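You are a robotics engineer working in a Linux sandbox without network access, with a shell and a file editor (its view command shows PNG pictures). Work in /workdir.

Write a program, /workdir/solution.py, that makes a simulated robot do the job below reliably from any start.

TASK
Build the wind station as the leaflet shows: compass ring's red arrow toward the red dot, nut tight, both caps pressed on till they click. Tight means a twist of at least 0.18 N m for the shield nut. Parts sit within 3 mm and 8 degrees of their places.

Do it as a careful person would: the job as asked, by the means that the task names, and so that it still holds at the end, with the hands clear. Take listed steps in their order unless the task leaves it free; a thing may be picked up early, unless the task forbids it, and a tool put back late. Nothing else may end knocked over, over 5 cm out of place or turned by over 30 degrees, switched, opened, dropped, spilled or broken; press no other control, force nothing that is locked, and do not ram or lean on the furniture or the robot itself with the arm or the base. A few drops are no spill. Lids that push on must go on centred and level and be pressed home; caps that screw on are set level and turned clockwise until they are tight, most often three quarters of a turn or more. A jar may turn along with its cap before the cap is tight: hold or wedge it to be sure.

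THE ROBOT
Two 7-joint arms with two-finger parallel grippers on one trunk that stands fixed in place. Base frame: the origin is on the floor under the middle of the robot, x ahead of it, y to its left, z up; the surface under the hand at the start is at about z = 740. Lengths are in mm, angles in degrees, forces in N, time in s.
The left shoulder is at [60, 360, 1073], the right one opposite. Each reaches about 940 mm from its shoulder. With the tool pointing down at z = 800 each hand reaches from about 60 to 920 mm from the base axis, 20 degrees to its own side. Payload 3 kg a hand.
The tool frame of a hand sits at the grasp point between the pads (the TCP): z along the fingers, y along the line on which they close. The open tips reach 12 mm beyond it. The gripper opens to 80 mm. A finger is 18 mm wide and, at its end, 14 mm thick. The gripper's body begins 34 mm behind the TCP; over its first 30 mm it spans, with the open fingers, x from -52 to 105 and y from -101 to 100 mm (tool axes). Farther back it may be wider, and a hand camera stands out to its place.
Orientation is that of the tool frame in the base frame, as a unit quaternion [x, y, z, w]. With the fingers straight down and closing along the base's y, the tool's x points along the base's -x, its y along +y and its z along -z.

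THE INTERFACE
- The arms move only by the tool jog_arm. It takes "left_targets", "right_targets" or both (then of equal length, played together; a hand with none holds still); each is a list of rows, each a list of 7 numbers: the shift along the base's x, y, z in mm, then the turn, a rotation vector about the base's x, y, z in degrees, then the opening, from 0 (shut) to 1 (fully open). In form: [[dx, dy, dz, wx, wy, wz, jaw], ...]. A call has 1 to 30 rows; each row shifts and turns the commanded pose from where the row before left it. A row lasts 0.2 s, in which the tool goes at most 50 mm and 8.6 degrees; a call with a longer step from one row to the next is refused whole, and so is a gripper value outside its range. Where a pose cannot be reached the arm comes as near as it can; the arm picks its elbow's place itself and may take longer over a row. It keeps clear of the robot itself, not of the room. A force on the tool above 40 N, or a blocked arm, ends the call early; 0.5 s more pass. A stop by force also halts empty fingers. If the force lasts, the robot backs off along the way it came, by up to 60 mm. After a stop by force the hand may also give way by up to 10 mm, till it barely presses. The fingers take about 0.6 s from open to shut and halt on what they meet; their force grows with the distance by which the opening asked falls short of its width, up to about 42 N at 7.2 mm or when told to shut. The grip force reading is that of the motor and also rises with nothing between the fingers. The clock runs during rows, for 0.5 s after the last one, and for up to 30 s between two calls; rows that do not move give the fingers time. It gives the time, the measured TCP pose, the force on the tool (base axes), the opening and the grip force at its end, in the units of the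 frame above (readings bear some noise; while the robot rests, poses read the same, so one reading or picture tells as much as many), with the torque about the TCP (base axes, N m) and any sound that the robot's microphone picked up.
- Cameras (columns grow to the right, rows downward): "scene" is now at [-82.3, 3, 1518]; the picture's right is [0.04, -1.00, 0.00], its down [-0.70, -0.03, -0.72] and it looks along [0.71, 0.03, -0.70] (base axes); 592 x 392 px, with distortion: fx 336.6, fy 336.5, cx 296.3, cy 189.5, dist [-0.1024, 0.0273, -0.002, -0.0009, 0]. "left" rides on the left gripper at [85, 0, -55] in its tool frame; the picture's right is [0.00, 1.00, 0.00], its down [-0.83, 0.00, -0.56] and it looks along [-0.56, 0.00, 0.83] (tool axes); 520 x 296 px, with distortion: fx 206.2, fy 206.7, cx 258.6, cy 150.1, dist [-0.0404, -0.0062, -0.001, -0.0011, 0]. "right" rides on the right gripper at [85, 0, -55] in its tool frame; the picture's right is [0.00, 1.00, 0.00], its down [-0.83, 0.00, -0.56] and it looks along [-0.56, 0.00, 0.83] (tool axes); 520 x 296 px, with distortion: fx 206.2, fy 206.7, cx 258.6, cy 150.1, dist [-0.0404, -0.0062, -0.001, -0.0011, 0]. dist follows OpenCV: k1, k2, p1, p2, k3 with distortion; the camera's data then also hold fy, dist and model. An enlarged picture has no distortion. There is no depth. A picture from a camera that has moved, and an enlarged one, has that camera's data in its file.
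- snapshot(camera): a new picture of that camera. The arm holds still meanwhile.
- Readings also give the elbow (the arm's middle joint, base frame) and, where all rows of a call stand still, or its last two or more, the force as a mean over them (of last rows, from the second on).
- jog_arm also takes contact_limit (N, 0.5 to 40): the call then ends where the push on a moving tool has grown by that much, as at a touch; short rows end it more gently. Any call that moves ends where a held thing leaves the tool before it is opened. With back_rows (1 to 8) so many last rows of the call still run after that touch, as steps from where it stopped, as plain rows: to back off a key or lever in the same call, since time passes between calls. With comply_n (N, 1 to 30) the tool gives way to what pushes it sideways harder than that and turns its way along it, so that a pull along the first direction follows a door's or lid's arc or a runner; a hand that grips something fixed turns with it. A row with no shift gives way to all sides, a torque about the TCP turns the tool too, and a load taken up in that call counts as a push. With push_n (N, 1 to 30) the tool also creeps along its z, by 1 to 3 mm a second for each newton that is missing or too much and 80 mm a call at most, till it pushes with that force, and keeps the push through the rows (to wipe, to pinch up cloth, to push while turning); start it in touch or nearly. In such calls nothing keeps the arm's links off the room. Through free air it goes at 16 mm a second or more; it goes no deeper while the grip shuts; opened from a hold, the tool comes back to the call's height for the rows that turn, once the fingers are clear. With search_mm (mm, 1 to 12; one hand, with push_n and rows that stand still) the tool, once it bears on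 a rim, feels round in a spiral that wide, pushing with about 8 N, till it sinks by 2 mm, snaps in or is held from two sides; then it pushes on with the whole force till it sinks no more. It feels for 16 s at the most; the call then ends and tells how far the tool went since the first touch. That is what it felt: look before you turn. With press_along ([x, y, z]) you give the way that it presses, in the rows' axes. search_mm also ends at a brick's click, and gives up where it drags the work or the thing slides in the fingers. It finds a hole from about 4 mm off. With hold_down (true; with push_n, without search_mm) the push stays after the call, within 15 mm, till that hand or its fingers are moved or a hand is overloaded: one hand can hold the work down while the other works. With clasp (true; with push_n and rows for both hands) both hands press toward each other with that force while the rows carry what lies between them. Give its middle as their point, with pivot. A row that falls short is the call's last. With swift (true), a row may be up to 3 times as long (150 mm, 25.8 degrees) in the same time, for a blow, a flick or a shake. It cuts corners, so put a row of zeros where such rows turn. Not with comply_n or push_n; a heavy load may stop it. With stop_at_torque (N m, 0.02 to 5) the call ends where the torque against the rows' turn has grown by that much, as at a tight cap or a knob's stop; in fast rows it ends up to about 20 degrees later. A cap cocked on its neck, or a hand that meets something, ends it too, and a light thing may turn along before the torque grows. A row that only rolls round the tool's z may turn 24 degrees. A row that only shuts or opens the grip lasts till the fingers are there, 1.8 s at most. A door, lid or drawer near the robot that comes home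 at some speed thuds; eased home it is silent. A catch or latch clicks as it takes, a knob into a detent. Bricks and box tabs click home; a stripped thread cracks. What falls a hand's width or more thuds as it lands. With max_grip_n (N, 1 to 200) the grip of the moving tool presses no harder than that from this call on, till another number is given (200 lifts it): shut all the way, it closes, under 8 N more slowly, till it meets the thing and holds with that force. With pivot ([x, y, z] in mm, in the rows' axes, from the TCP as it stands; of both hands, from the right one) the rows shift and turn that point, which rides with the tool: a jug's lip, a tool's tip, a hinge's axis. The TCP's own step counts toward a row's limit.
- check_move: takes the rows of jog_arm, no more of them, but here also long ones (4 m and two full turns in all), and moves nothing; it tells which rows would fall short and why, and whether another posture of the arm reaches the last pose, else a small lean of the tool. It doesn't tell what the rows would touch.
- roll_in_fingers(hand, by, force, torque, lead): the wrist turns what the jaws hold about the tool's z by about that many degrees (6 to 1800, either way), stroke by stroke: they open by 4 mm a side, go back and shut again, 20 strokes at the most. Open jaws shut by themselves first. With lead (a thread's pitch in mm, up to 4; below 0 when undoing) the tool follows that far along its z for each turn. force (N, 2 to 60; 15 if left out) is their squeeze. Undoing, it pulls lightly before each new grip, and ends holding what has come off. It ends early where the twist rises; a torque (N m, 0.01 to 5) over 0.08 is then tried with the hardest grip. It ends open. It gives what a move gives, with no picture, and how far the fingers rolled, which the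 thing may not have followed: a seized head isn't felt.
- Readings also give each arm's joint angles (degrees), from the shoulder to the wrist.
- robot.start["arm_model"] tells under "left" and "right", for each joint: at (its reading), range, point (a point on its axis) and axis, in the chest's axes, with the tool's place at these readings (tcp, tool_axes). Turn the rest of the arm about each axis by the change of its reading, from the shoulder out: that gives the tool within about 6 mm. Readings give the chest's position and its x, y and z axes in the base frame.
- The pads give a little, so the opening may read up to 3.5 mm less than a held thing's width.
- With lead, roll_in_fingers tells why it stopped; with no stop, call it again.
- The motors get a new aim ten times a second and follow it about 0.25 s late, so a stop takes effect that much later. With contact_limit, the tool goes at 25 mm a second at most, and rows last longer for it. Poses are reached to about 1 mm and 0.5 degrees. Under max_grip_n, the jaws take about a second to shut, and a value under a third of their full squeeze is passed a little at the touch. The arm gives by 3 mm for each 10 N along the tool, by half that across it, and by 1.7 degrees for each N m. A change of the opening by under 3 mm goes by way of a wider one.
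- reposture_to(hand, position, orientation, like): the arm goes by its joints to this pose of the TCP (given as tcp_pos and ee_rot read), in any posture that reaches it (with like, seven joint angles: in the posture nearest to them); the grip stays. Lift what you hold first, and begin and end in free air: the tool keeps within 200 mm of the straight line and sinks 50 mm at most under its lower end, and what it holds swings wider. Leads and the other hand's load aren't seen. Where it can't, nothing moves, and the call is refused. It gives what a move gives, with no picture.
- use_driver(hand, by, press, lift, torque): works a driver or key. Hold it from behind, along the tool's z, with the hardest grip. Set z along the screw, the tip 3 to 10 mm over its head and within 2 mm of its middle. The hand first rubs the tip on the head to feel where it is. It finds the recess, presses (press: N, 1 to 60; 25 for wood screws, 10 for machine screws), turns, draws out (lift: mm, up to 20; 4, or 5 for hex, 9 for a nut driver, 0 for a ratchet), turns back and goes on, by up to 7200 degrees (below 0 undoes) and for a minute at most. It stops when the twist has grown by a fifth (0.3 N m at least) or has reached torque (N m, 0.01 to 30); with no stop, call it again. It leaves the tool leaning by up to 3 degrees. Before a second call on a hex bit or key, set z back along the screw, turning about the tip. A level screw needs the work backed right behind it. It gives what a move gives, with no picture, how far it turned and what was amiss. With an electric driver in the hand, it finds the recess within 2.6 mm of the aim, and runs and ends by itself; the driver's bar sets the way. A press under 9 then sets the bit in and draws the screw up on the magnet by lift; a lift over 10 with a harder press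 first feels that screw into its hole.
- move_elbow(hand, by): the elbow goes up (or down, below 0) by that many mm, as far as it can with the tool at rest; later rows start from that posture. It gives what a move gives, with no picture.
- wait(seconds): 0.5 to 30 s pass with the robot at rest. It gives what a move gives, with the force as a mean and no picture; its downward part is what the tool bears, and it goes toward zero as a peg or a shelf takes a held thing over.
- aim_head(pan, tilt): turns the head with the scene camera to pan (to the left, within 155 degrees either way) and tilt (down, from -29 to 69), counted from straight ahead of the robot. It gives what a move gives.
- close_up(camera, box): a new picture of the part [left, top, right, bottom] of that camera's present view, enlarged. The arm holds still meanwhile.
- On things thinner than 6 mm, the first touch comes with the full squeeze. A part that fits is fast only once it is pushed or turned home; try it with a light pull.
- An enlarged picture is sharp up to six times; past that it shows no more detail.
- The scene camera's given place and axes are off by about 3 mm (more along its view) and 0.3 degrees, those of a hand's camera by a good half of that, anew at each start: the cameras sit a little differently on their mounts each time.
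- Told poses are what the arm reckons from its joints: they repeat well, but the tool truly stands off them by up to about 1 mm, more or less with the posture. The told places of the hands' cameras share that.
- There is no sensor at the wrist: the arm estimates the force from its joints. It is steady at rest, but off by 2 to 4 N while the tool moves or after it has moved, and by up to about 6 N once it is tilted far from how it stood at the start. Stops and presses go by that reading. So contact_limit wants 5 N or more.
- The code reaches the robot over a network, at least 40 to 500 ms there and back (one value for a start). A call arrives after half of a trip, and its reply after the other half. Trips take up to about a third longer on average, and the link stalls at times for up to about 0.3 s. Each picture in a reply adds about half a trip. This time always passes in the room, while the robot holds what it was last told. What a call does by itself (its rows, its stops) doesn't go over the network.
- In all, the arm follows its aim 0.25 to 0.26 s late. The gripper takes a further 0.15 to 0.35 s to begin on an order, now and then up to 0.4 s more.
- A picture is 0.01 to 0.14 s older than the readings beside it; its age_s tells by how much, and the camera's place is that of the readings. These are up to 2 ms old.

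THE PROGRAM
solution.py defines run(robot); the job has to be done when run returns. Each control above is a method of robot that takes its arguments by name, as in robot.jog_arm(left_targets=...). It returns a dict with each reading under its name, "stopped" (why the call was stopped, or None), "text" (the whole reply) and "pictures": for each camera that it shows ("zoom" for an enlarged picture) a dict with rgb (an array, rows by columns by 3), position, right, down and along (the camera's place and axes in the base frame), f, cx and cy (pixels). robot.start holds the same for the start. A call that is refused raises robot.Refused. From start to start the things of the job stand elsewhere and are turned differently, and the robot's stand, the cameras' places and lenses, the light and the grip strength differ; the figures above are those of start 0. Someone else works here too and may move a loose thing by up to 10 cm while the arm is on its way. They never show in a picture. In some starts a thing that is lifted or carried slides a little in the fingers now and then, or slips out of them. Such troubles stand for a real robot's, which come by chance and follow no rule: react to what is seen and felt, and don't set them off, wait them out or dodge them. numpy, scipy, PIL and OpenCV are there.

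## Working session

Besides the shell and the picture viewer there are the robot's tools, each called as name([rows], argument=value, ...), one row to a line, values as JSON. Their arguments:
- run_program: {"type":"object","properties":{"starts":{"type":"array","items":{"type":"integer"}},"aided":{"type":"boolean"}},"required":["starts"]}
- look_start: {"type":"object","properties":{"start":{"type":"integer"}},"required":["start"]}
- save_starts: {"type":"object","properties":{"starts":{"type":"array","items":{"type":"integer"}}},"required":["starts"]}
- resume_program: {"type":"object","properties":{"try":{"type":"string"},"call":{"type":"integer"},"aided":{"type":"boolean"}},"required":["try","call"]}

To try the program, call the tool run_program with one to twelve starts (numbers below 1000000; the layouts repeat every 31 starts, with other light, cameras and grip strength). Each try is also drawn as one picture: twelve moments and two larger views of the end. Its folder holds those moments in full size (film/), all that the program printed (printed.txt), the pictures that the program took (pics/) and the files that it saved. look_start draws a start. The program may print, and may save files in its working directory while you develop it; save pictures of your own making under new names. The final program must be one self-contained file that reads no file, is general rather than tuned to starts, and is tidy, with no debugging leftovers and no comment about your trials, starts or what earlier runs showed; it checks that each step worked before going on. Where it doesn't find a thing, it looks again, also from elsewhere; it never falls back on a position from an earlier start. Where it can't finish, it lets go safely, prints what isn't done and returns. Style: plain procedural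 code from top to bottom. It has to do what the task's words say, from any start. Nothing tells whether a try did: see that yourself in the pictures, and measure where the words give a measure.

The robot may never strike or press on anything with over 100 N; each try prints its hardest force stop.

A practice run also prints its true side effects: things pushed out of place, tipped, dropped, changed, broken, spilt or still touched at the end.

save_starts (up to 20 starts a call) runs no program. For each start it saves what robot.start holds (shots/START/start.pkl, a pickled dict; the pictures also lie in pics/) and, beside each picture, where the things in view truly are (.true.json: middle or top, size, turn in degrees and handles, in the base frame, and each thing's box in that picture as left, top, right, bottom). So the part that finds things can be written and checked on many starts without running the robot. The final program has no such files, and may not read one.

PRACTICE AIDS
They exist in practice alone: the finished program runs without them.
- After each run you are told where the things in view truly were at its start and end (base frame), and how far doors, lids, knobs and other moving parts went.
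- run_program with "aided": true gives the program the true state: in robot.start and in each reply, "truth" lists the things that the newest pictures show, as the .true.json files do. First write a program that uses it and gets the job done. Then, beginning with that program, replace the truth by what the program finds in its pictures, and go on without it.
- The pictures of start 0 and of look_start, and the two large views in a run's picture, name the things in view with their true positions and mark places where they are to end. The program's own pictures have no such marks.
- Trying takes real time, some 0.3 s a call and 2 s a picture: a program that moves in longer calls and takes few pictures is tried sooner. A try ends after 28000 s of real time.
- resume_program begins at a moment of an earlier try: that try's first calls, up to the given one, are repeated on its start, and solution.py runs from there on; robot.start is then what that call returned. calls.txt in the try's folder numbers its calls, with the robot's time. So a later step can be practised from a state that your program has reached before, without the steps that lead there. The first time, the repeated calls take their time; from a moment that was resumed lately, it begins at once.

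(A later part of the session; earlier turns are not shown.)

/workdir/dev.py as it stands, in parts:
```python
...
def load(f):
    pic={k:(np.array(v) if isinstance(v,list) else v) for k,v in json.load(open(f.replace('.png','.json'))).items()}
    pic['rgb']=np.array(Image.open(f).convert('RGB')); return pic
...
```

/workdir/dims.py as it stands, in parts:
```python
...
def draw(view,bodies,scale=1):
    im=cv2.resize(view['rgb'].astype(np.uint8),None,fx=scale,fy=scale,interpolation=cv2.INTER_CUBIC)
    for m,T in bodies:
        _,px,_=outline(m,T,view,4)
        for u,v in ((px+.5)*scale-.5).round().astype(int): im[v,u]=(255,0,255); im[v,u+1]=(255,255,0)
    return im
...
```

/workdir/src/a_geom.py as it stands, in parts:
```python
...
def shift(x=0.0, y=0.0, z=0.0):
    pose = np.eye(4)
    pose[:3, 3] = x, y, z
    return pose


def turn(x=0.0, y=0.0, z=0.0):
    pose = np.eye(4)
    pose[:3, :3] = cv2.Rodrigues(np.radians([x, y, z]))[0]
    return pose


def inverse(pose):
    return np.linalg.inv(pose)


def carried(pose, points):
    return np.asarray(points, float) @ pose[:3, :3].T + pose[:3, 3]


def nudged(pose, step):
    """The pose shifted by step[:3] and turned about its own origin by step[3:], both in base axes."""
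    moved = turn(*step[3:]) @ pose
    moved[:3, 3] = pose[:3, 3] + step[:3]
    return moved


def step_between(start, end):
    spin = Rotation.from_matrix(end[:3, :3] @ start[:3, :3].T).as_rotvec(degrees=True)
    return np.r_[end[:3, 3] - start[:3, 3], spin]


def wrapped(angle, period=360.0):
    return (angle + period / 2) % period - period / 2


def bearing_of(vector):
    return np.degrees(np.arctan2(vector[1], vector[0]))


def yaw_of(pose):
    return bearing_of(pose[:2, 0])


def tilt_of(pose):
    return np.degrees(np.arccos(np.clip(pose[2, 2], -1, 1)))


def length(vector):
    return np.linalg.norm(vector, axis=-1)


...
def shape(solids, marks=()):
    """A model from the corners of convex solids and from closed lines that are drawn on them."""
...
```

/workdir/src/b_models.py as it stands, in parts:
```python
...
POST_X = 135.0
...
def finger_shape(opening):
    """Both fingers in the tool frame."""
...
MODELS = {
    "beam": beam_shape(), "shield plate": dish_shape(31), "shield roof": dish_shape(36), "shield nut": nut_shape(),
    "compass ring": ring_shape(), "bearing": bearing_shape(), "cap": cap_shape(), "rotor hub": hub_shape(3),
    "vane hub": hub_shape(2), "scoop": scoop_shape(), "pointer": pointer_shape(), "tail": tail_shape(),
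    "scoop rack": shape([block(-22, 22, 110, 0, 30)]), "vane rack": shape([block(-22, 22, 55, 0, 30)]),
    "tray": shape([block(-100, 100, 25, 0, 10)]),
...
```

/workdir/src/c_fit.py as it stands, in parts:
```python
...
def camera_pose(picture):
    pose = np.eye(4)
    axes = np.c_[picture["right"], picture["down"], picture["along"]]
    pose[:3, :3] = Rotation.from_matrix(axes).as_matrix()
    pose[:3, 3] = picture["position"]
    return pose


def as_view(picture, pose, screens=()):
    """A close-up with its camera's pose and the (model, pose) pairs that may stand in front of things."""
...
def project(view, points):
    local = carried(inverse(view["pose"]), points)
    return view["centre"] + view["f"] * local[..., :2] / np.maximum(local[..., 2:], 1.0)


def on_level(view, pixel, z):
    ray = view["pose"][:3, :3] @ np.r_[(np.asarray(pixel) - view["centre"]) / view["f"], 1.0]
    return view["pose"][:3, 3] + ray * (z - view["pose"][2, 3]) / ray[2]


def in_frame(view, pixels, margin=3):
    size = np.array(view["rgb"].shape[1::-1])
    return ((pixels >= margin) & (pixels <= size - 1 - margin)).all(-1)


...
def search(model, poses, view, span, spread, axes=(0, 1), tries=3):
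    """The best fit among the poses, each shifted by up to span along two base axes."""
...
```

```bash
cd /workdir; cat > src/d_robot.py <<'EOF'

# ---------------------------------------------------------------- moving

SIDE = {"left": 1, "right": -1}
OTHER = {"left": "right", "right": "left"}
FULL_GAP = 80.0
HIGH = 190.0


def connect(robot):
    """The record that all steps share: readings, commanded poses, camera data and the known things."""
    job = {"robot": robot, "now": dict(robot.start), "table": 740.0, "things": [],
           "aim": {}, "gap": {}, "shoulder": {}, "stretch": {}, "lens": {}, "mount": {}, "fix": {}}
    for camera, picture in robot.start["pictures"].items():
        job["lens"][camera] = {"f": picture["f"], "centre": np.array([picture["cx"], picture["cy"]]),
                               "size": np.array(picture["rgb"].shape[1::-1]), "k": picture.get("dist", (0, 0))[:2]}
        job["fix"][camera] = np.eye(4)
        job["mount"][camera] = camera_pose(picture)
    for hand in SIDE:
        joints = np.array(robot.start["arm_model"][hand]["point"]) + robot.start["chest position"]
        job["shoulder"][hand] = joints[0]
        job["stretch"][hand] = length(joints[3] - joints[0]) + length(joints[4] - joints[3])
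        job["aim"][hand] = tool_pose(job, hand)
        job["gap"][hand] = FULL_GAP
        job["mount"][hand] = inverse(tool_pose(job, hand)) @ job["mount"][hand]
    return job


def call(job, control, **arguments):
    reply = getattr(job["robot"], control)(**arguments)
    job["now"].update(reply)
    return reply


def tool_pose(job, hand):
    pose = shift(*job["now"][hand + "_tcp_pos"])
    pose[:3, :3] = Rotation.from_quat(job["now"][hand + "_ee_rot"]).as_matrix()
    return pose


def leaning(point, azimuth, lean):
    """The tool at the point, its fingers tipped from straight down toward the azimuth, its camera on top."""
    return shift(*point) @ turn(z=azimuth) @ turn(y=-lean) @ turn(x=180)


def outward(job, hand, point):
    return bearing_of(point - job["shoulder"][hand])


def spare_reach(job, hand, pose):
    """By how much the arm could stretch farther than the tool pose needs."""
    shoulder = carried(inverse(pose), job["shoulder"][hand])
    return job["stretch"][hand] - np.hypot(length(shoulder[:2]) - 88, shoulder[2] + 207)


def wrist_angle(job, hand, pose):
    """The tool's azimuth, counted so that turning between two such angles keeps the wrist in its range."""
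    middle = outward(job, hand, pose[:3, 3]) + 135 * SIDE[hand]
    return middle + wrapped(yaw_of(pose) - middle)


def way_to(job, hand, start, goal, stride):
    """The poses, one for each row, on the straight way from start to goal."""
    first, last = wrist_angle(job, hand, start), wrist_angle(job, hand, goal)
    tip = step_between(turn(z=-first) @ start, turn(z=-last) @ goal)[3:]
    line = goal[:3, 3] - start[:3, 3]
    count = int(max(length(line) / stride, np.hypot(abs(last - first) + abs(tip[2]), length(tip[:2])) / 8)) + 1
    poses = []
    for share in np.arange(1, count + 1) / count:
        pose = turn(z=first + share * (last - first)) @ turn(*share * tip) @ turn(z=-first) @ start
        pose[:3, 3] = start[:3, 3] + share * line
        poses.append(pose)
    return poses


def play(job, hand, poses, gaps=None, **options):
    """Runs through the poses, one a row. Gives the last reply; after a stop the aim is where the tool is."""
    gaps = [job["gap"][hand]] * len(poses) if gaps is None else gaps
    for begin in range(0, len(poses), 30):
        chain = [job["aim"][hand]] + poses[begin:begin + 30]
        rows = [step_between(before, after).tolist() + [float(np.clip(gap / FULL_GAP, 0, 1))]
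                for before, after, gap in zip(chain, chain[1:], gaps[begin:])]
        reply = call(job, "jog_arm", **{hand + "_targets": rows}, **options)
        job["aim"][hand], job["gap"][hand] = chain[-1], rows[-1][6] * FULL_GAP
        if reply["stopped"] or "push_n" in options or "comply_n" in options:
            job["aim"][hand] = tool_pose(job, hand)
        if reply["stopped"]:
            break
    return reply


def move(job, hand, *goals, stride=35.0, gap=None, **options):
    poses = [job["aim"][hand]]
    for goal in goals:
        poses += way_to(job, hand, poses[-1], goal, stride)
    if gap is not None:
        job["gap"][hand] = gap
    return play(job, hand, poses[1:] + poses[-1:], **options)


def raised(pose, height):
    return shift(z=height) @ pose


def at_level(pose, z):
    return raised(pose, max(z - pose[2, 3], 0))


def set_gap(job, hand, gap, **options):
    return play(job, hand, [job["aim"][hand]] * 2, [gap] * 2, **options)


def settle(job, hand, goal, heights=(0, 0, 0), within=0.25):
    """Comes down on the goal through the heights over it, making up for what the joints' friction holds back."""
    for height in heights:
        error = step_between(tool_pose(job, hand), raised(goal, height))
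        if height == 0 and length(error[:2]) < within and abs(error[2]) < 0.8:
            break
        move(job, hand, nudged(job["aim"][hand], error * [1, 1, 1, 0.5, 0.5, 0.5]), stride=8)


def park(job, hand):
    rest = leaning([480, 500 * SIDE[hand], job["table"] + 240], 70 * SIDE[hand], 0)
    if length(step_between(job["aim"][hand], rest)) > 5:
        move(job, hand, at_level(job["aim"][hand], job["table"] + HIGH), rest, stride=45)


# ---------------------------------------------------------------- looking

def close_up(job, camera, points, margin):
    """A close-up that shows the points with a margin round them."""
    lens = job["lens"][camera]
    pose = job["mount"][camera] if camera == "scene" else tool_pose(job, camera) @ job["mount"][camera]
    local = carried(inverse(pose @ job["fix"][camera]), points)
    depth = np.maximum(local[:, 2:], 30)
    flat = np.vstack([local[:, :2] - margin, local[:, :2] + margin]) / np.vstack([depth, depth])
    bend = np.minimum((flat ** 2).sum(1, keepdims=True), 2)
    pixels = lens["centre"] + lens["f"] * flat * (1 + lens["k"][0] * bend + lens["k"][1] * bend ** 2)
    low, high = np.clip(pixels.min(0), 0, lens["size"]), np.clip(pixels.max(0), 0, lens["size"])
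    half = lens["size"] / 2 * np.clip(((high - low) / lens["size"]).max(), 1 / 6, 0.9)
    middle = np.clip((low + high) / 2, half, lens["size"] - half)
    box = np.r_[middle - half, middle + half].round(1).clip(0, np.tile(lens["size"], 2))
    picture = job["robot"].close_up(camera=camera, box=box.tolist())["pictures"]["zoom"]
    view = as_view(picture, camera_pose(picture) @ job["fix"][camera])
    if camera != "scene":
        view["tool"] = camera_pose(picture) @ inverse(job["mount"][camera])
        view["screens"].append((finger_shape(job["now"][camera + "_width"]), view["tool"]))
    return view


def in_tool_frame(view):
    back = inverse(view["tool"])
    return dict(view, pose=back @ view["pose"], screens=[(model, back @ pose) for model, pose in view["screens"]])


def calibrate(job, hand):
    """Finds how the hand's camera sits on its mount from its picture of the open fingers."""
    for x, y in ((640, 480), (720, 520), (700, 420)):
        move(job, hand, leaning([x, y * SIDE[hand], job["table"] + HIGH], 10 * SIDE[hand], 40), gap=FULL_GAP, stride=45)
        fingers = finger_shape(job["now"][hand + "_width"])
        view = in_tool_frame(close_up(job, hand, carried(tool_pose(job, hand), [[0, -55, 3], [0, 55, 3]]), 6))
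        pose, support = search(fingers, [np.eye(4)], dict(view, screens=[]), 6, (4, 4, 4, 0.1, 0.02, 0.1), (1, 2), 4)
        if support > 0.5:
            job["fix"][hand] = inverse(job["mount"][hand]) @ inverse(pose) @ view["pose"]
            return
    raise RuntimeError(f"the {hand} camera does not show the fingers clearly")

EOF
cat > src/e_survey.py <<'EOF'

# ---------------------------------------------------------------- finding things with the head camera

# Ranges of log(red / green), log(blue / green) and log(brightness), each relative to the table top.
COLOURS = {
    "white": ((0.04, 0.36), (0.0, 0.3), (0.3, 9)),
    "black": ((-0.04, 0.36), (-0.04, 0.32), (-9, -0.65)),
    "blue": ((-9, -0.14), (0.38, 9), (-9, 9)),
    "navy": ((-0.2, 0.3), (0.33, 9), (-0.9, 0.2)),
    "green": ((-9, -0.2), (-9, -0.05), (-0.9, 9)),
    "orange": ((0.66, 9), (-9, -0.12), (-9, 9)),
    "red": ((0.75, 9), (-0.25, 9), (-9, 9)),
    "wood": ((0.31, 0.64), (-0.44, -0.07), (-0.9, 9)),
    "gold": ((0.2, 0.68), (-9, -0.45), (-9, 9)),
}
# For each kind: its colours and the turn after which it looks the same again (0 for a round thing).
LOOKS = {
    "shield plate": (("white",), 0), "shield roof": (("green",), 0), "shield nut": (("black",), 0),
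    "compass ring": (("white",), 360), "bearing": (("navy",), 0), "cap": (("red",), 0),
    "rotor hub": (("black",), 120), "vane hub": (("blue",), 180), "scoop": (("orange",), 360),
    "pointer": (("blue", "gold"), 360), "tail": (("blue",), 360),
    "scoop rack": (("wood",), 180), "vane rack": (("wood",), 180), "tray": (("wood",), 180),
}
KIT = {"shield plate": 3, "shield roof": 1, "shield nut": 1, "compass ring": 1, "bearing": 2, "cap": 2,
       "rotor hub": 1, "vane hub": 1, "scoop": 3, "pointer": 1, "tail": 1, "scoop rack": 1, "vane rack": 1, "tray": 1}
HOLDER = {"bearing": "tray", "cap": "tray", "scoop": "scoop rack", "pointer": "vane rack", "tail": "vane rack"}


def table_view(job, centres):
    """One wide view joined from close-ups of these places, with its colours relative to the table top."""
    tiles = [close_up(job, "scene", [[x, y, job["table"]]], 150) for x, y in centres]
    return joined(tiles)


def joined(tiles, f=1400.0):
    spans = [(np.array([[0, 0], tile["rgb"].shape[1::-1]]) - tile["centre"]) * f / tile["f"] for tile in tiles]
    low, high = np.min(spans, axis=(0, 1)), np.max(spans, axis=(0, 1))
    size = tuple(int(extent) for extent in high - low)
    total, weights = np.zeros(size[::-1] + (3,), np.float32), np.full(size[::-1] + (1,), 1e-6, np.float32)
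    for tile in tiles:
        rgb, zoom = tile["rgb"] + 8, f / tile["f"]
        cloth = rgb[rgb[..., 1] > 1.04 * rgb[..., [0, 2]].max(2)]
        rgb = rgb / np.median(cloth if len(cloth) > 5000 else rgb.reshape(-1, 3), axis=0)
        warp = np.c_[np.eye(2) * zoom, -tile["centre"] * zoom - low]
        weight = np.outer(np.hanning(rgb.shape[0]), np.hanning(rgb.shape[1])).astype(np.float32)
        weight = cv2.warpAffine(weight, warp, size)[..., None]
        total += weight * cv2.warpAffine(rgb, warp, size, flags=cv2.INTER_CUBIC, borderMode=cv2.BORDER_REPLICATE)
        weights += weight
    relative = np.maximum((total + 1e-6) / weights, 0.02)
    view = as_view({"rgb": 90 * relative, "f": f, "cx": -low[0], "cy": -low[1]}, tiles[0]["pose"])
    red, green, blue = np.log(cv2.GaussianBlur(relative, (0, 0), 1)).transpose(2, 0, 1)
    view["tint"] = np.dstack([red - green, blue - green, (red + green + blue) / 3])
    return view


def colour_mask(view, colours):
    masks = [((view["tint"] > low) & (view["tint"] < high)).all(2)
             for low, high in (np.transpose(COLOURS[colour]) for colour in colours)]
    return cv2.morphologyEx(np.any(masks, axis=0).astype(np.uint8), cv2.MORPH_CLOSE, np.ones((5, 5), np.uint8))


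def silhouette(view, solids, pose):
    """The area that the solids cover in the view, cut to its box, and that box's upper left corner."""
    shapes = [project(view, carried(pose, solid)) for solid in solids]
    corner = np.floor(np.vstack(shapes).min(0)).astype(int)
    area = np.zeros(np.ceil(np.vstack(shapes).max(0) - corner + 1).astype(int)[::-1], np.uint8)
    for pixels in shapes:
        cv2.fillConvexPoly(area, cv2.convexHull((pixels - corner).round().astype(np.int32)), 1)
    return area, corner


def coverage(view, mask, solids, pose):
    """The share of the solids' picture that the mask covers."""
    area, corner = silhouette(view, solids, pose)
    pixels = np.argwhere(area)[:, ::-1] + corner
    column, row = pixels[in_frame(view, pixels, 0)].T
    return mask[row, column].sum() / len(pixels)


def sightings(view, kind, rests):
    """All fits of a kind to the blobs of its colour as (score, pose), best first. rests: the ways it may lie."""
    model, (colours, period) = MODELS[kind], LOOKS[kind]
    mask = colour_mask(view, colours)
    _, _, boxes, middles = cv2.connectedComponentsWithStats(mask)
    found = []
    for box, middle in zip(boxes[1:], middles[1:]):
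        for rest in rests if box[4] >= 60 else ():
            centre = carried(rest, (model["corners"].min(0) + model["corners"].max(0)) / 2)
            place = on_level(view, box[:2] + box[2:4] / 2, centre[2])
            yaws = np.arange(0, max(period if tilt_of(rest) < 1 else 360, 1), 6 if kind in HOLDER.values() else 12)
            poses = [shift(*place[:2]) @ turn(z=yaw) @ shift(*-centre[:2]) @ rest for yaw in yaws]
            areas = [silhouette(view, model["solids"], pose)[0].sum() for pose in poses[::4]]
            if 0.2 * min(areas) < box[4] < 2.2 * max(areas):
                pose, support = search(model, poses, view, 12, (9, 9, 0, 0, 0, 9 * (len(yaws) > 1)))
                found.append((support * np.sqrt(coverage(view, mask, model["solids"], pose)), pose))
    return sorted(found, key=lambda entry: -entry[0])


def find_beam(job, view):
    """The beam's pose, from its orange post at one end and its red dot at the other."""
    spots = []
    for colour, height, least in (("orange", 42, 500), ("red", 24, 20)):
        _, _, boxes, middles = cv2.connectedComponentsWithStats(colour_mask(view, [colour]))
        spots.append([on_level(view, middle, job["table"] + height)[:2]
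                      for box, middle in zip(boxes[1:], middles[1:]) if box[4] > least])
    fits = [(None, 0.0)]
    for post in spots[0]:
        for dot in spots[1]:
            if abs(length(dot - post) - np.hypot(2 * POST_X, 37)) < 10:
                pose = shift(*post, job["table"]) @ turn(z=bearing_of(dot - post) + bearing_of([2 * POST_X, 37]))
                fits.append(search(MODELS["beam"], [pose @ shift(POST_X)], view, 8, (9, 9, 0, 0, 0, 3)))
    return max(fits, key=lambda fit: fit[1])


def stored_rest(job, kind):
    """How a kind lies when it has not been touched."""
    if kind not in HOLDER:
        return shift(z=job["table"])
    return shift(z=job["table"] + 10) if HOLDER[kind] == "tray" else shift(z=job["table"] + 30.3) @ turn(y=2.7)

EOF
cat > d9.py <<'EOF'
from dims import *
import time
exec(open('src/e_survey.py').read())
job={'table':740.}
for s in (1,3,5,7,10,35):
    LL=pickle.load(open(f'runs/008_start{s}/log.pkl','rb')); t0=time.time(); v=joined([as_view(p,camera_pose(p)) for p in LL[:3]])
    T,q=find_beam(job,v); o='%d beam %s %.1f %.2f'%(s,T[:2,3].round(),yaw_of(T),q); B=[(MODELS['beam'],T)]
    for k,n in KIT.items():
        f=sightings(v,k,[stored_rest(job,k)]); o+=' | %s %s'%(k,' '.join('%.2f'%a for a,b in f[:n+1])); B+=[(MODELS[k],b) for a,b in f[:n]]
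    print(o,round(time.time()-t0,1))
Image.fromarray(draw(dict(v,rgb=v['rgb'].clip(0,255)),B)).save('/tmp/m.png')
EOF
python3 d9.py
```

```text
1 beam [832. -33.] -89.7 0.60 | shield plate 0.86 0.84 0.84 0.28 | shield roof 0.65 | shield nut 0.62 0.23 | compass ring 0.73 0.24 | bearing 0.32 0.29 0.19 | cap 0.61 0.52 0.34 | rotor hub 0.76 0.12 | vane hub 0.81 0.21 | scoop 0.60 0.56 0.51 0.21 | pointer 0.39 0.34 | tail 0.60 0.32 | scoop rack 0.29 0.29 | vane rack 0.73 0.30 | tray 0.82 0.40 12.7
3 beam [830. -31.] -89.5 0.50 | shield plate 0.85 0.83 0.83 0.30 | shield roof 0.69 | shield nut 0.61 0.19 | compass ring 0.73 0.25 | bearing 0.32 0.31 0.22 | cap 0.49 0.49 0.39 | rotor hub 0.78 0.11 | vane hub 0.80 0.20 | scoop 0.51 0.50 0.49 0.24 | pointer 0.43 0.36 | tail 0.57 0.27 | scoop rack 0.27 0.23 | vane rack 0.64 0.26 | tray 0.83 0.23 9.7
5 beam [827. -30.] -89.7 0.66 | shield plate 0.82 0.80 0.79 0.35 | shield roof 0.69 | shield nut 0.66 0.04 | compass ring 0.70 0.28 | bearing 0.35 0.32 0.18 | cap 0.61 0.59 0.17 | rotor hub 0.80 0.10 | vane hub 0.82 0.19 | scoop 0.49 0.48 0.46 0.21 | pointer 0.39 0.37 | tail 0.65 0.29 | scoop rack 0.85 0.28 | vane rack 0.78 0.60 | tray 0.80 0.39 11.1
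7 beam [847. -35.] -90.3 0.62 | shield plate 0.86 0.86 0.86 0.29 | shield roof 0.73 | shield nut 0.63 0.07 | compass ring 0.72 0.27 | bearing 0.34 0.32 0.18 | cap 0.51 0.51 0.21 | rotor hub 0.81 0.08 | vane hub 0.83 0.27 | scoop 0.56 0.56 0.53 0.26 | pointer 0.44 0.39 | tail 0.54 0.31 | scoop rack 0.34 0.23 | vane rack 0.68 0.44 | tray 0.84 0.29 10.9
10 beam [833. -33.] -89.3 0.58 | shield plate 0.85 0.84 0.84 0.38 | shield roof 0.81 | shield nut 0.69 0.05 | compass ring 0.72 0.26 | bearing 0.34 0.33 0.22 | cap 0.52 0.44 0.37 | rotor hub 0.76 0.11 | vane hub 0.82 0.18 | scoop 0.50 0.47 0.47 0.22 | pointer 0.42 0.42 | tail 0.56 0.25 | scoop rack 0.27 0.23 | vane rack 0.67 0.21 | tray 0.84 0.24 11.5
35 beam [835. -29.] -89.6 0.69 | shield plate 0.88 0.88 0.83 0.30 | shield roof 0.71 | shield nut 0.61 0.24 | compass ring 0.73 0.30 | bearing 0.32 0.32 0.19 | cap 0.58 0.47 0.43 | rotor hub 0.81 0.12 | vane hub 0.86 0.21 | scoop 0.52 0.51 0.49 0.25 | pointer 0.41 0.37 | tail 0.66 0.23 | scoop rack 0.26 0.24 | vane rack 0.77 0.25 | tray 0.48 0.45 11.5
```

View /tmp/m.png

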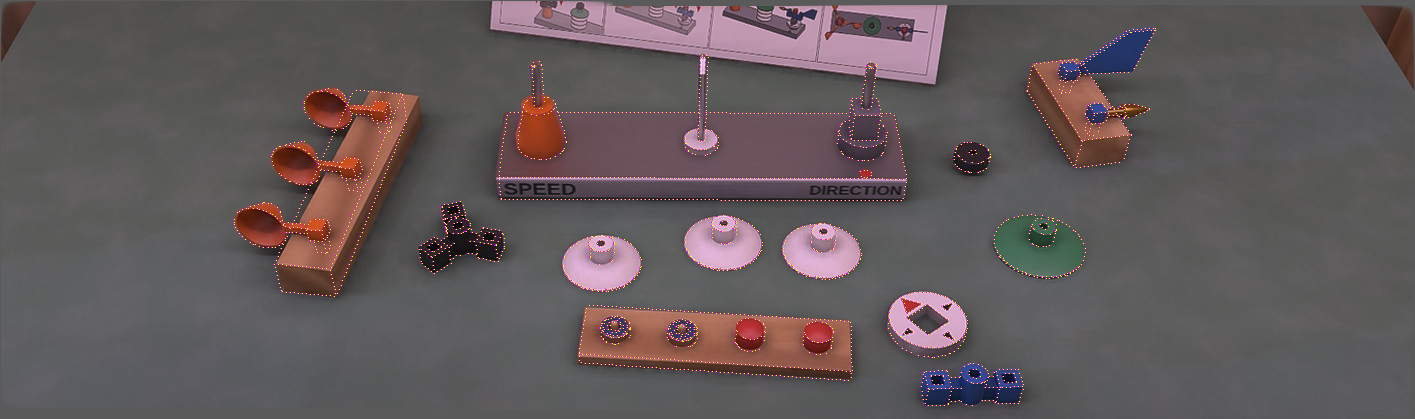

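```bash
cd /workdir && ls -la . src runs && cat src/a_geom.py src/b_models.py
```

```text
.:
total 100
drwxr-xr-x  7 agent agent 4096 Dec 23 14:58 .
drwxr-xr-x 22 root  root  4096 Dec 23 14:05 ..
-rw-r--r--  1 agent agent 2300 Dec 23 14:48 d1.py
-rw-r--r--  1 agent agent 2582 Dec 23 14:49 d2.py
-rw-r--r--  1 agent agent 1161 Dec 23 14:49 d3.py
-rw-r--r--  1 agent agent 2517 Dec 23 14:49 d4.py
-rw-r--r--  1 agent agent 2418 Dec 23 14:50 d5.py
-rw-r--r--  1 agent agent 3294 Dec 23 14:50 d6.py
-rw-r--r--  1 agent agent  867 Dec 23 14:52 d7.py
-rw-r--r--  1 agent agent 2879 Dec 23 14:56 d8.py
-rw-r--r--  1 agent agent  633 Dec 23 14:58 d9.py
-rw-r--r--  1 agent agent 1731 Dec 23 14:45 dev.py
-rw-r--r--  1 agent agent 2289 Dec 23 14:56 dims.py
-rw-r--r--  1 agent agent  475 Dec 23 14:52 e.py
-rw-r--r--  1 agent agent 2419 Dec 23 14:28 explib.py
-rw-r--r--  1 agent agent  666 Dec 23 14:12 mont.py
drwxr-xr-x  2 agent agent 4096 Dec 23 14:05 pics
drwxr-xr-x 13 agent agent 4096 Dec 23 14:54 runs
drwxr-xr-x 20 agent agent 4096 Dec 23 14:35 shots
-rw-r--r--  1 agent agent 2894 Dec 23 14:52 solution.py
drwxr-xr-x  2 agent agent 4096 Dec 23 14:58 src
drwxr-xr-x  3 agent agent 4096 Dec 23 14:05 start0
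-rw-r--r--  1 agent agent  934 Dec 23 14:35 t1.py
-rw-r--r--  1 agent agent 3892 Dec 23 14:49 x.pkl
-rw-r--r--  1 agent agent 2225 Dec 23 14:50 xb.pkl

runs:
total 52
drwxr-xr-x 13 agent agent 4096 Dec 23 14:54 .
drwxr-xr-x  7 agent agent 4096 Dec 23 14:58 ..
drwxr-xr-x  3 agent agent 4096 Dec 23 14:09 002_start0
drwxr-xr-x  4 agent agent 4096 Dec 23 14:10 003_start0
drwxr-xr-x  4 agent agent 4096 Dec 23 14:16 004_start0
drwxr-xr-x  4 agent agent 4096 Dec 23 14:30 005_start0
drwxr-xr-x  4 agent agent 4096 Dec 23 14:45 007_start0
drwxr-xr-x  4 agent agent 4096 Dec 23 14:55 008_start1
drwxr-xr-x  4 agent agent 4096 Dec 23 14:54 008_start10
drwxr-xr-x  4 agent agent 4096 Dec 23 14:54 008_start3
drwxr-xr-x  4 agent agent 4096 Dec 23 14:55 008_start35
drwxr-xr-x  4 agent agent 4096 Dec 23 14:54 008_start5
drwxr-xr-x  4 agent agent 4096 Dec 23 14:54 008_start7

src:
total 44
drwxr-xr-x 2 agent agent 4096 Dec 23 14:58 .
drwxr-xr-x 7 agent agent 4096 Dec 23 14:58 ..
-rw-r--r-- 1 agent agent 3561 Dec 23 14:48 a_geom.py
-rw-r--r-- 1 agent agent 3716 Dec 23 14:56 b_models.py
-rw-r--r-- 1 agent agent 8775 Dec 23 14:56 c_fit.py
-rw-r--r-- 1 agent agent 7620 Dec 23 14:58 d_robot.py
-rw-r--r-- 1 agent agent 6613 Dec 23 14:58 e_survey.py
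"""Builds the wind station in the order of the leaflet.

Every part has a small model made of convex solids. The head camera finds the parts by colour, the hand
cameras fit the models' edges to close-ups, and the hands lean outward so that they reach the far posts.
Lengths are in mm, angles in degrees, poses are 4 x 4 matrices in the base frame.
"""
import cv2
import numpy as np
from scipy.spatial import ConvexHull
from scipy.spatial.transform import Rotation

UP = np.array([0.0, 0.0, 1.0])


# ---------------------------------------------------------------- poses

def shift(x=0.0, y=0.0, z=0.0):
    pose = np.eye(4)
    pose[:3, 3] = x, y, z
    return pose


def turn(x=0.0, y=0.0, z=0.0):
    pose = np.eye(4)
    pose[:3, :3] = cv2.Rodrigues(np.radians([x, y, z]))[0]
    return pose


def inverse(pose):
    return np.linalg.inv(pose)


def carried(pose, points):
    return np.asarray(points, float) @ pose[:3, :3].T + pose[:3, 3]


def nudged(pose, step):
    """The pose shifted by step[:3] and turned about its own origin by step[3:], both in base axes."""
    moved = turn(*step[3:]) @ pose
    moved[:3, 3] = pose[:3, 3] + step[:3]
    return moved


def step_between(start, end):
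    spin = Rotation.from_matrix(end[:3, :3] @ start[:3, :3].T).as_rotvec(degrees=True)
    return np.r_[end[:3, 3] - start[:3, 3], spin]


def wrapped(angle, period=360.0):
    return (angle + period / 2) % period - period / 2


def bearing_of(vector):
    return np.degrees(np.arctan2(vector[1], vector[0]))


def yaw_of(pose):
    return bearing_of(pose[:2, 0])


def tilt_of(pose):
    return np.degrees(np.arccos(np.clip(pose[2, 2], -1, 1)))


def length(vector):
    return np.linalg.norm(vector, axis=-1)


# ---------------------------------------------------------------- shapes

def circle(radius, z, sides=40):
    angle = np.arange(sides) * 2 * np.pi / sides
    return np.c_[radius * np.cos(angle), radius * np.sin(angle), np.full(sides, float(z))]


def lathe(*profile):
    return np.vstack([circle(radius, z) for radius, z in profile])


def oblong(x0, x1, half, z):
    return np.array([[x0, -half, z], [x1, -half, z], [x1, half, z], [x0, half, z]], float)


def square(half, z, x=0.0):
    return oblong(x - half, x + half, half, z)


def block(x0, x1, half, z0, z1):
    return np.vstack([oblong(x0, x1, half, z0), oblong(x0, x1, half, z1)])


def shape(solids, marks=()):
    """A model from the corners of convex solids and from closed lines that are drawn on them."""
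    corners, edges, sides, planes = [], [], [], []
    for points in solids:
        hull = ConvexHull(points)
        first = sum(map(len, corners))
        for face, (triangle, neighbours) in enumerate(zip(hull.simplices, hull.neighbors)):
            for k, other in enumerate(neighbours):
                normals = hull.equations[[face, other], :3]
                if face < other and normals[0] @ normals[1] < 0.99999:
                    edges.append(first + np.delete(triangle, k))
                    sides.append(normals)
        corners.append(points)
        planes.append(np.unique(hull.equations.round(5), axis=0))
    for points in marks:
        index = sum(map(len, corners)) + np.arange(len(points))
        edges += list(np.c_[index, np.roll(index, 1)])
        sides += [np.zeros((2, 3))] * len(points)
        corners.append(points)
    sides = np.array(sides)
    return {"corners": np.vstack(corners), "edges": np.array(edges), "sides": sides, "planes": planes,
            "solids": list(solids), "sharp": (sides[:, 0] * sides[:, 1]).sum(1) < 0.8}


# ---------------------------------------------------------------- the kit

POST_X = 135.0
SOCKET_X, SOCKET_Z = 25.7, 18.0
PEG = 15.0


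def dish_shape(radius):
    return shape([lathe((radius - 0.6, 0), (radius, 2.3), (9.5, 9.3)), lathe((9.5, 9.3), (9.5, 23))],
                 [circle(3.2, 23)])


def nut_shape():
    return shape([lathe((8, 0), (8, 6)), lathe((14.7, 6), (14.7, 15), (14.0, 16))], [circle(3.2, 16)])


def ring_shape():
    arrows = [np.array([[14, -8, 10], [28, 0, 10], [14, 8, 10]], float)]
    arrows += [carried(turn(z=angle), [[18, -3, 10], [27, 0, 10], [18, 3, 10]]) for angle in (90, 180, 270)]
    return shape([lathe((29, 0), (29, 10))], [square(11.25, 10)] + arrows)


def bearing_shape():
    return shape([lathe((11, 0), (11, 6.4), (10.5, 7))], [circle(radius, 7) for radius in (9, 6.1, 4.2)])


def cap_shape():
    return shape([lathe((10.6, 0), (10.6, 13.5), (7, 15), (3, 15.8))])


def hub_shape(arms):
    solids, marks = [lathe((9.5, 0), (9.5, 23.7))], [circle(4.15, 23.7)]
    for angle in np.arange(arms) * 360 / arms:
        solids += [carried(turn(z=angle), block(SOCKET_X - 8.4, SOCKET_X + 8.4, 8.4, 0, SOCKET_Z)),
                   carried(turn(z=angle), block(0, SOCKET_X, 5, 0, 14))]
        marks.append(carried(turn(z=angle), square(4.35, SOCKET_Z, SOCKET_X)))
    return shape(solids, marks)


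def arm_shape(solids, marks=()):
    """A part that plugs into a hub: a square head over a peg, and whatever reaches out from it along x."""
    return shape([block(-6.4, 6.4, 6.4, 0, 11), block(-4, 4, 4, -PEG, 0)] + solids, marks)


def scoop_shape():
    cup = shift(47, 0, 5) @ turn(x=-90)
    return arm_shape([block(0, 28, 2.4, 2.6, 8.3), carried(cup, lathe((21.1, 3.3), (9.1, -16.6), (0.5, -19.5)))])


def pointer_shape():
    axis = shift(z=5.5) @ turn(y=90)
    return arm_shape([carried(axis, lathe((3, 6.4), (3, 24))),
                      carried(axis, lathe((5.8, 24), (5.8, 32.2), (0.5, 48.5)))])


def tail_shape():
    fin = ((6.4, 2.9), (6.4, 10.5), (61.6, 0), (70.5, 44.4), (46.7, 44.4))
    return arm_shape([np.array([[x, y, z] for y in (-1.5, 1.5) for x, z in fin])])


def beam_shape():
    spindle = lathe((4, 65), (4, 107), (2.7, 108))
    left = [lathe((20.3, 24), (19.5, 34), (13, 65)), spindle]
    right = [lathe((20, 24), (20, 38.5)), block(-10.95, 10.95, 10.95, 38.5, 65), spindle]
    middle = [block(-168, 168, 43.3, 0, 24), lathe((14, 24), (14, 30)), lathe((2.9, 30), (2.9, 114.8), (2, 116))]
    return shape(middle + [solid - [POST_X, 0, 0] for solid in left] + [solid + [POST_X, 0, 0] for solid in right],
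                 [circle(5, 24) + [POST_X, -37, 0]])


def finger_shape(opening):
    """Both fingers in the tool frame."""
    arc = np.radians([0, 22.5, 45, 67.5, 90])
    profile = [(8.75, -5.35)] + list(zip(4.45 + 4.3 * np.cos(arc), 7.7 + 4.3 * np.sin(arc)))
    halves = [[(x, y, z) for x, z in profile for y in layer] for layer in ((0, 9.2), (9.2, 14.1))]
    halves.append([(8.75, 8, -5.35), (8.75, 14.6, -5.35), (10, 17.5, -22.9), (10, 25.5, -22.9)])
    return shape([np.array([[flip * x, side * (opening / 2 + y), z] for x, y, z in half for flip in (1, -1)])
                  for half in halves for side in (1, -1)])


MODELS = {
    "beam": beam_shape(), "shield plate": dish_shape(31), "shield roof": dish_shape(36), "shield nut": nut_shape(),
    "compass ring": ring_shape(), "bearing": bearing_shape(), "cap": cap_shape(), "rotor hub": hub_shape(3),
    "vane hub": hub_shape(2), "scoop": scoop_shape(), "pointer": pointer_shape(), "tail": tail_shape(),
    "scoop rack": shape([block(-22, 22, 110, 0, 30)]), "vane rack": shape([block(-22, 22, 55, 0, 30)]),
    "tray": shape([block(-100, 100, 25, 0, 10)]),
}
```

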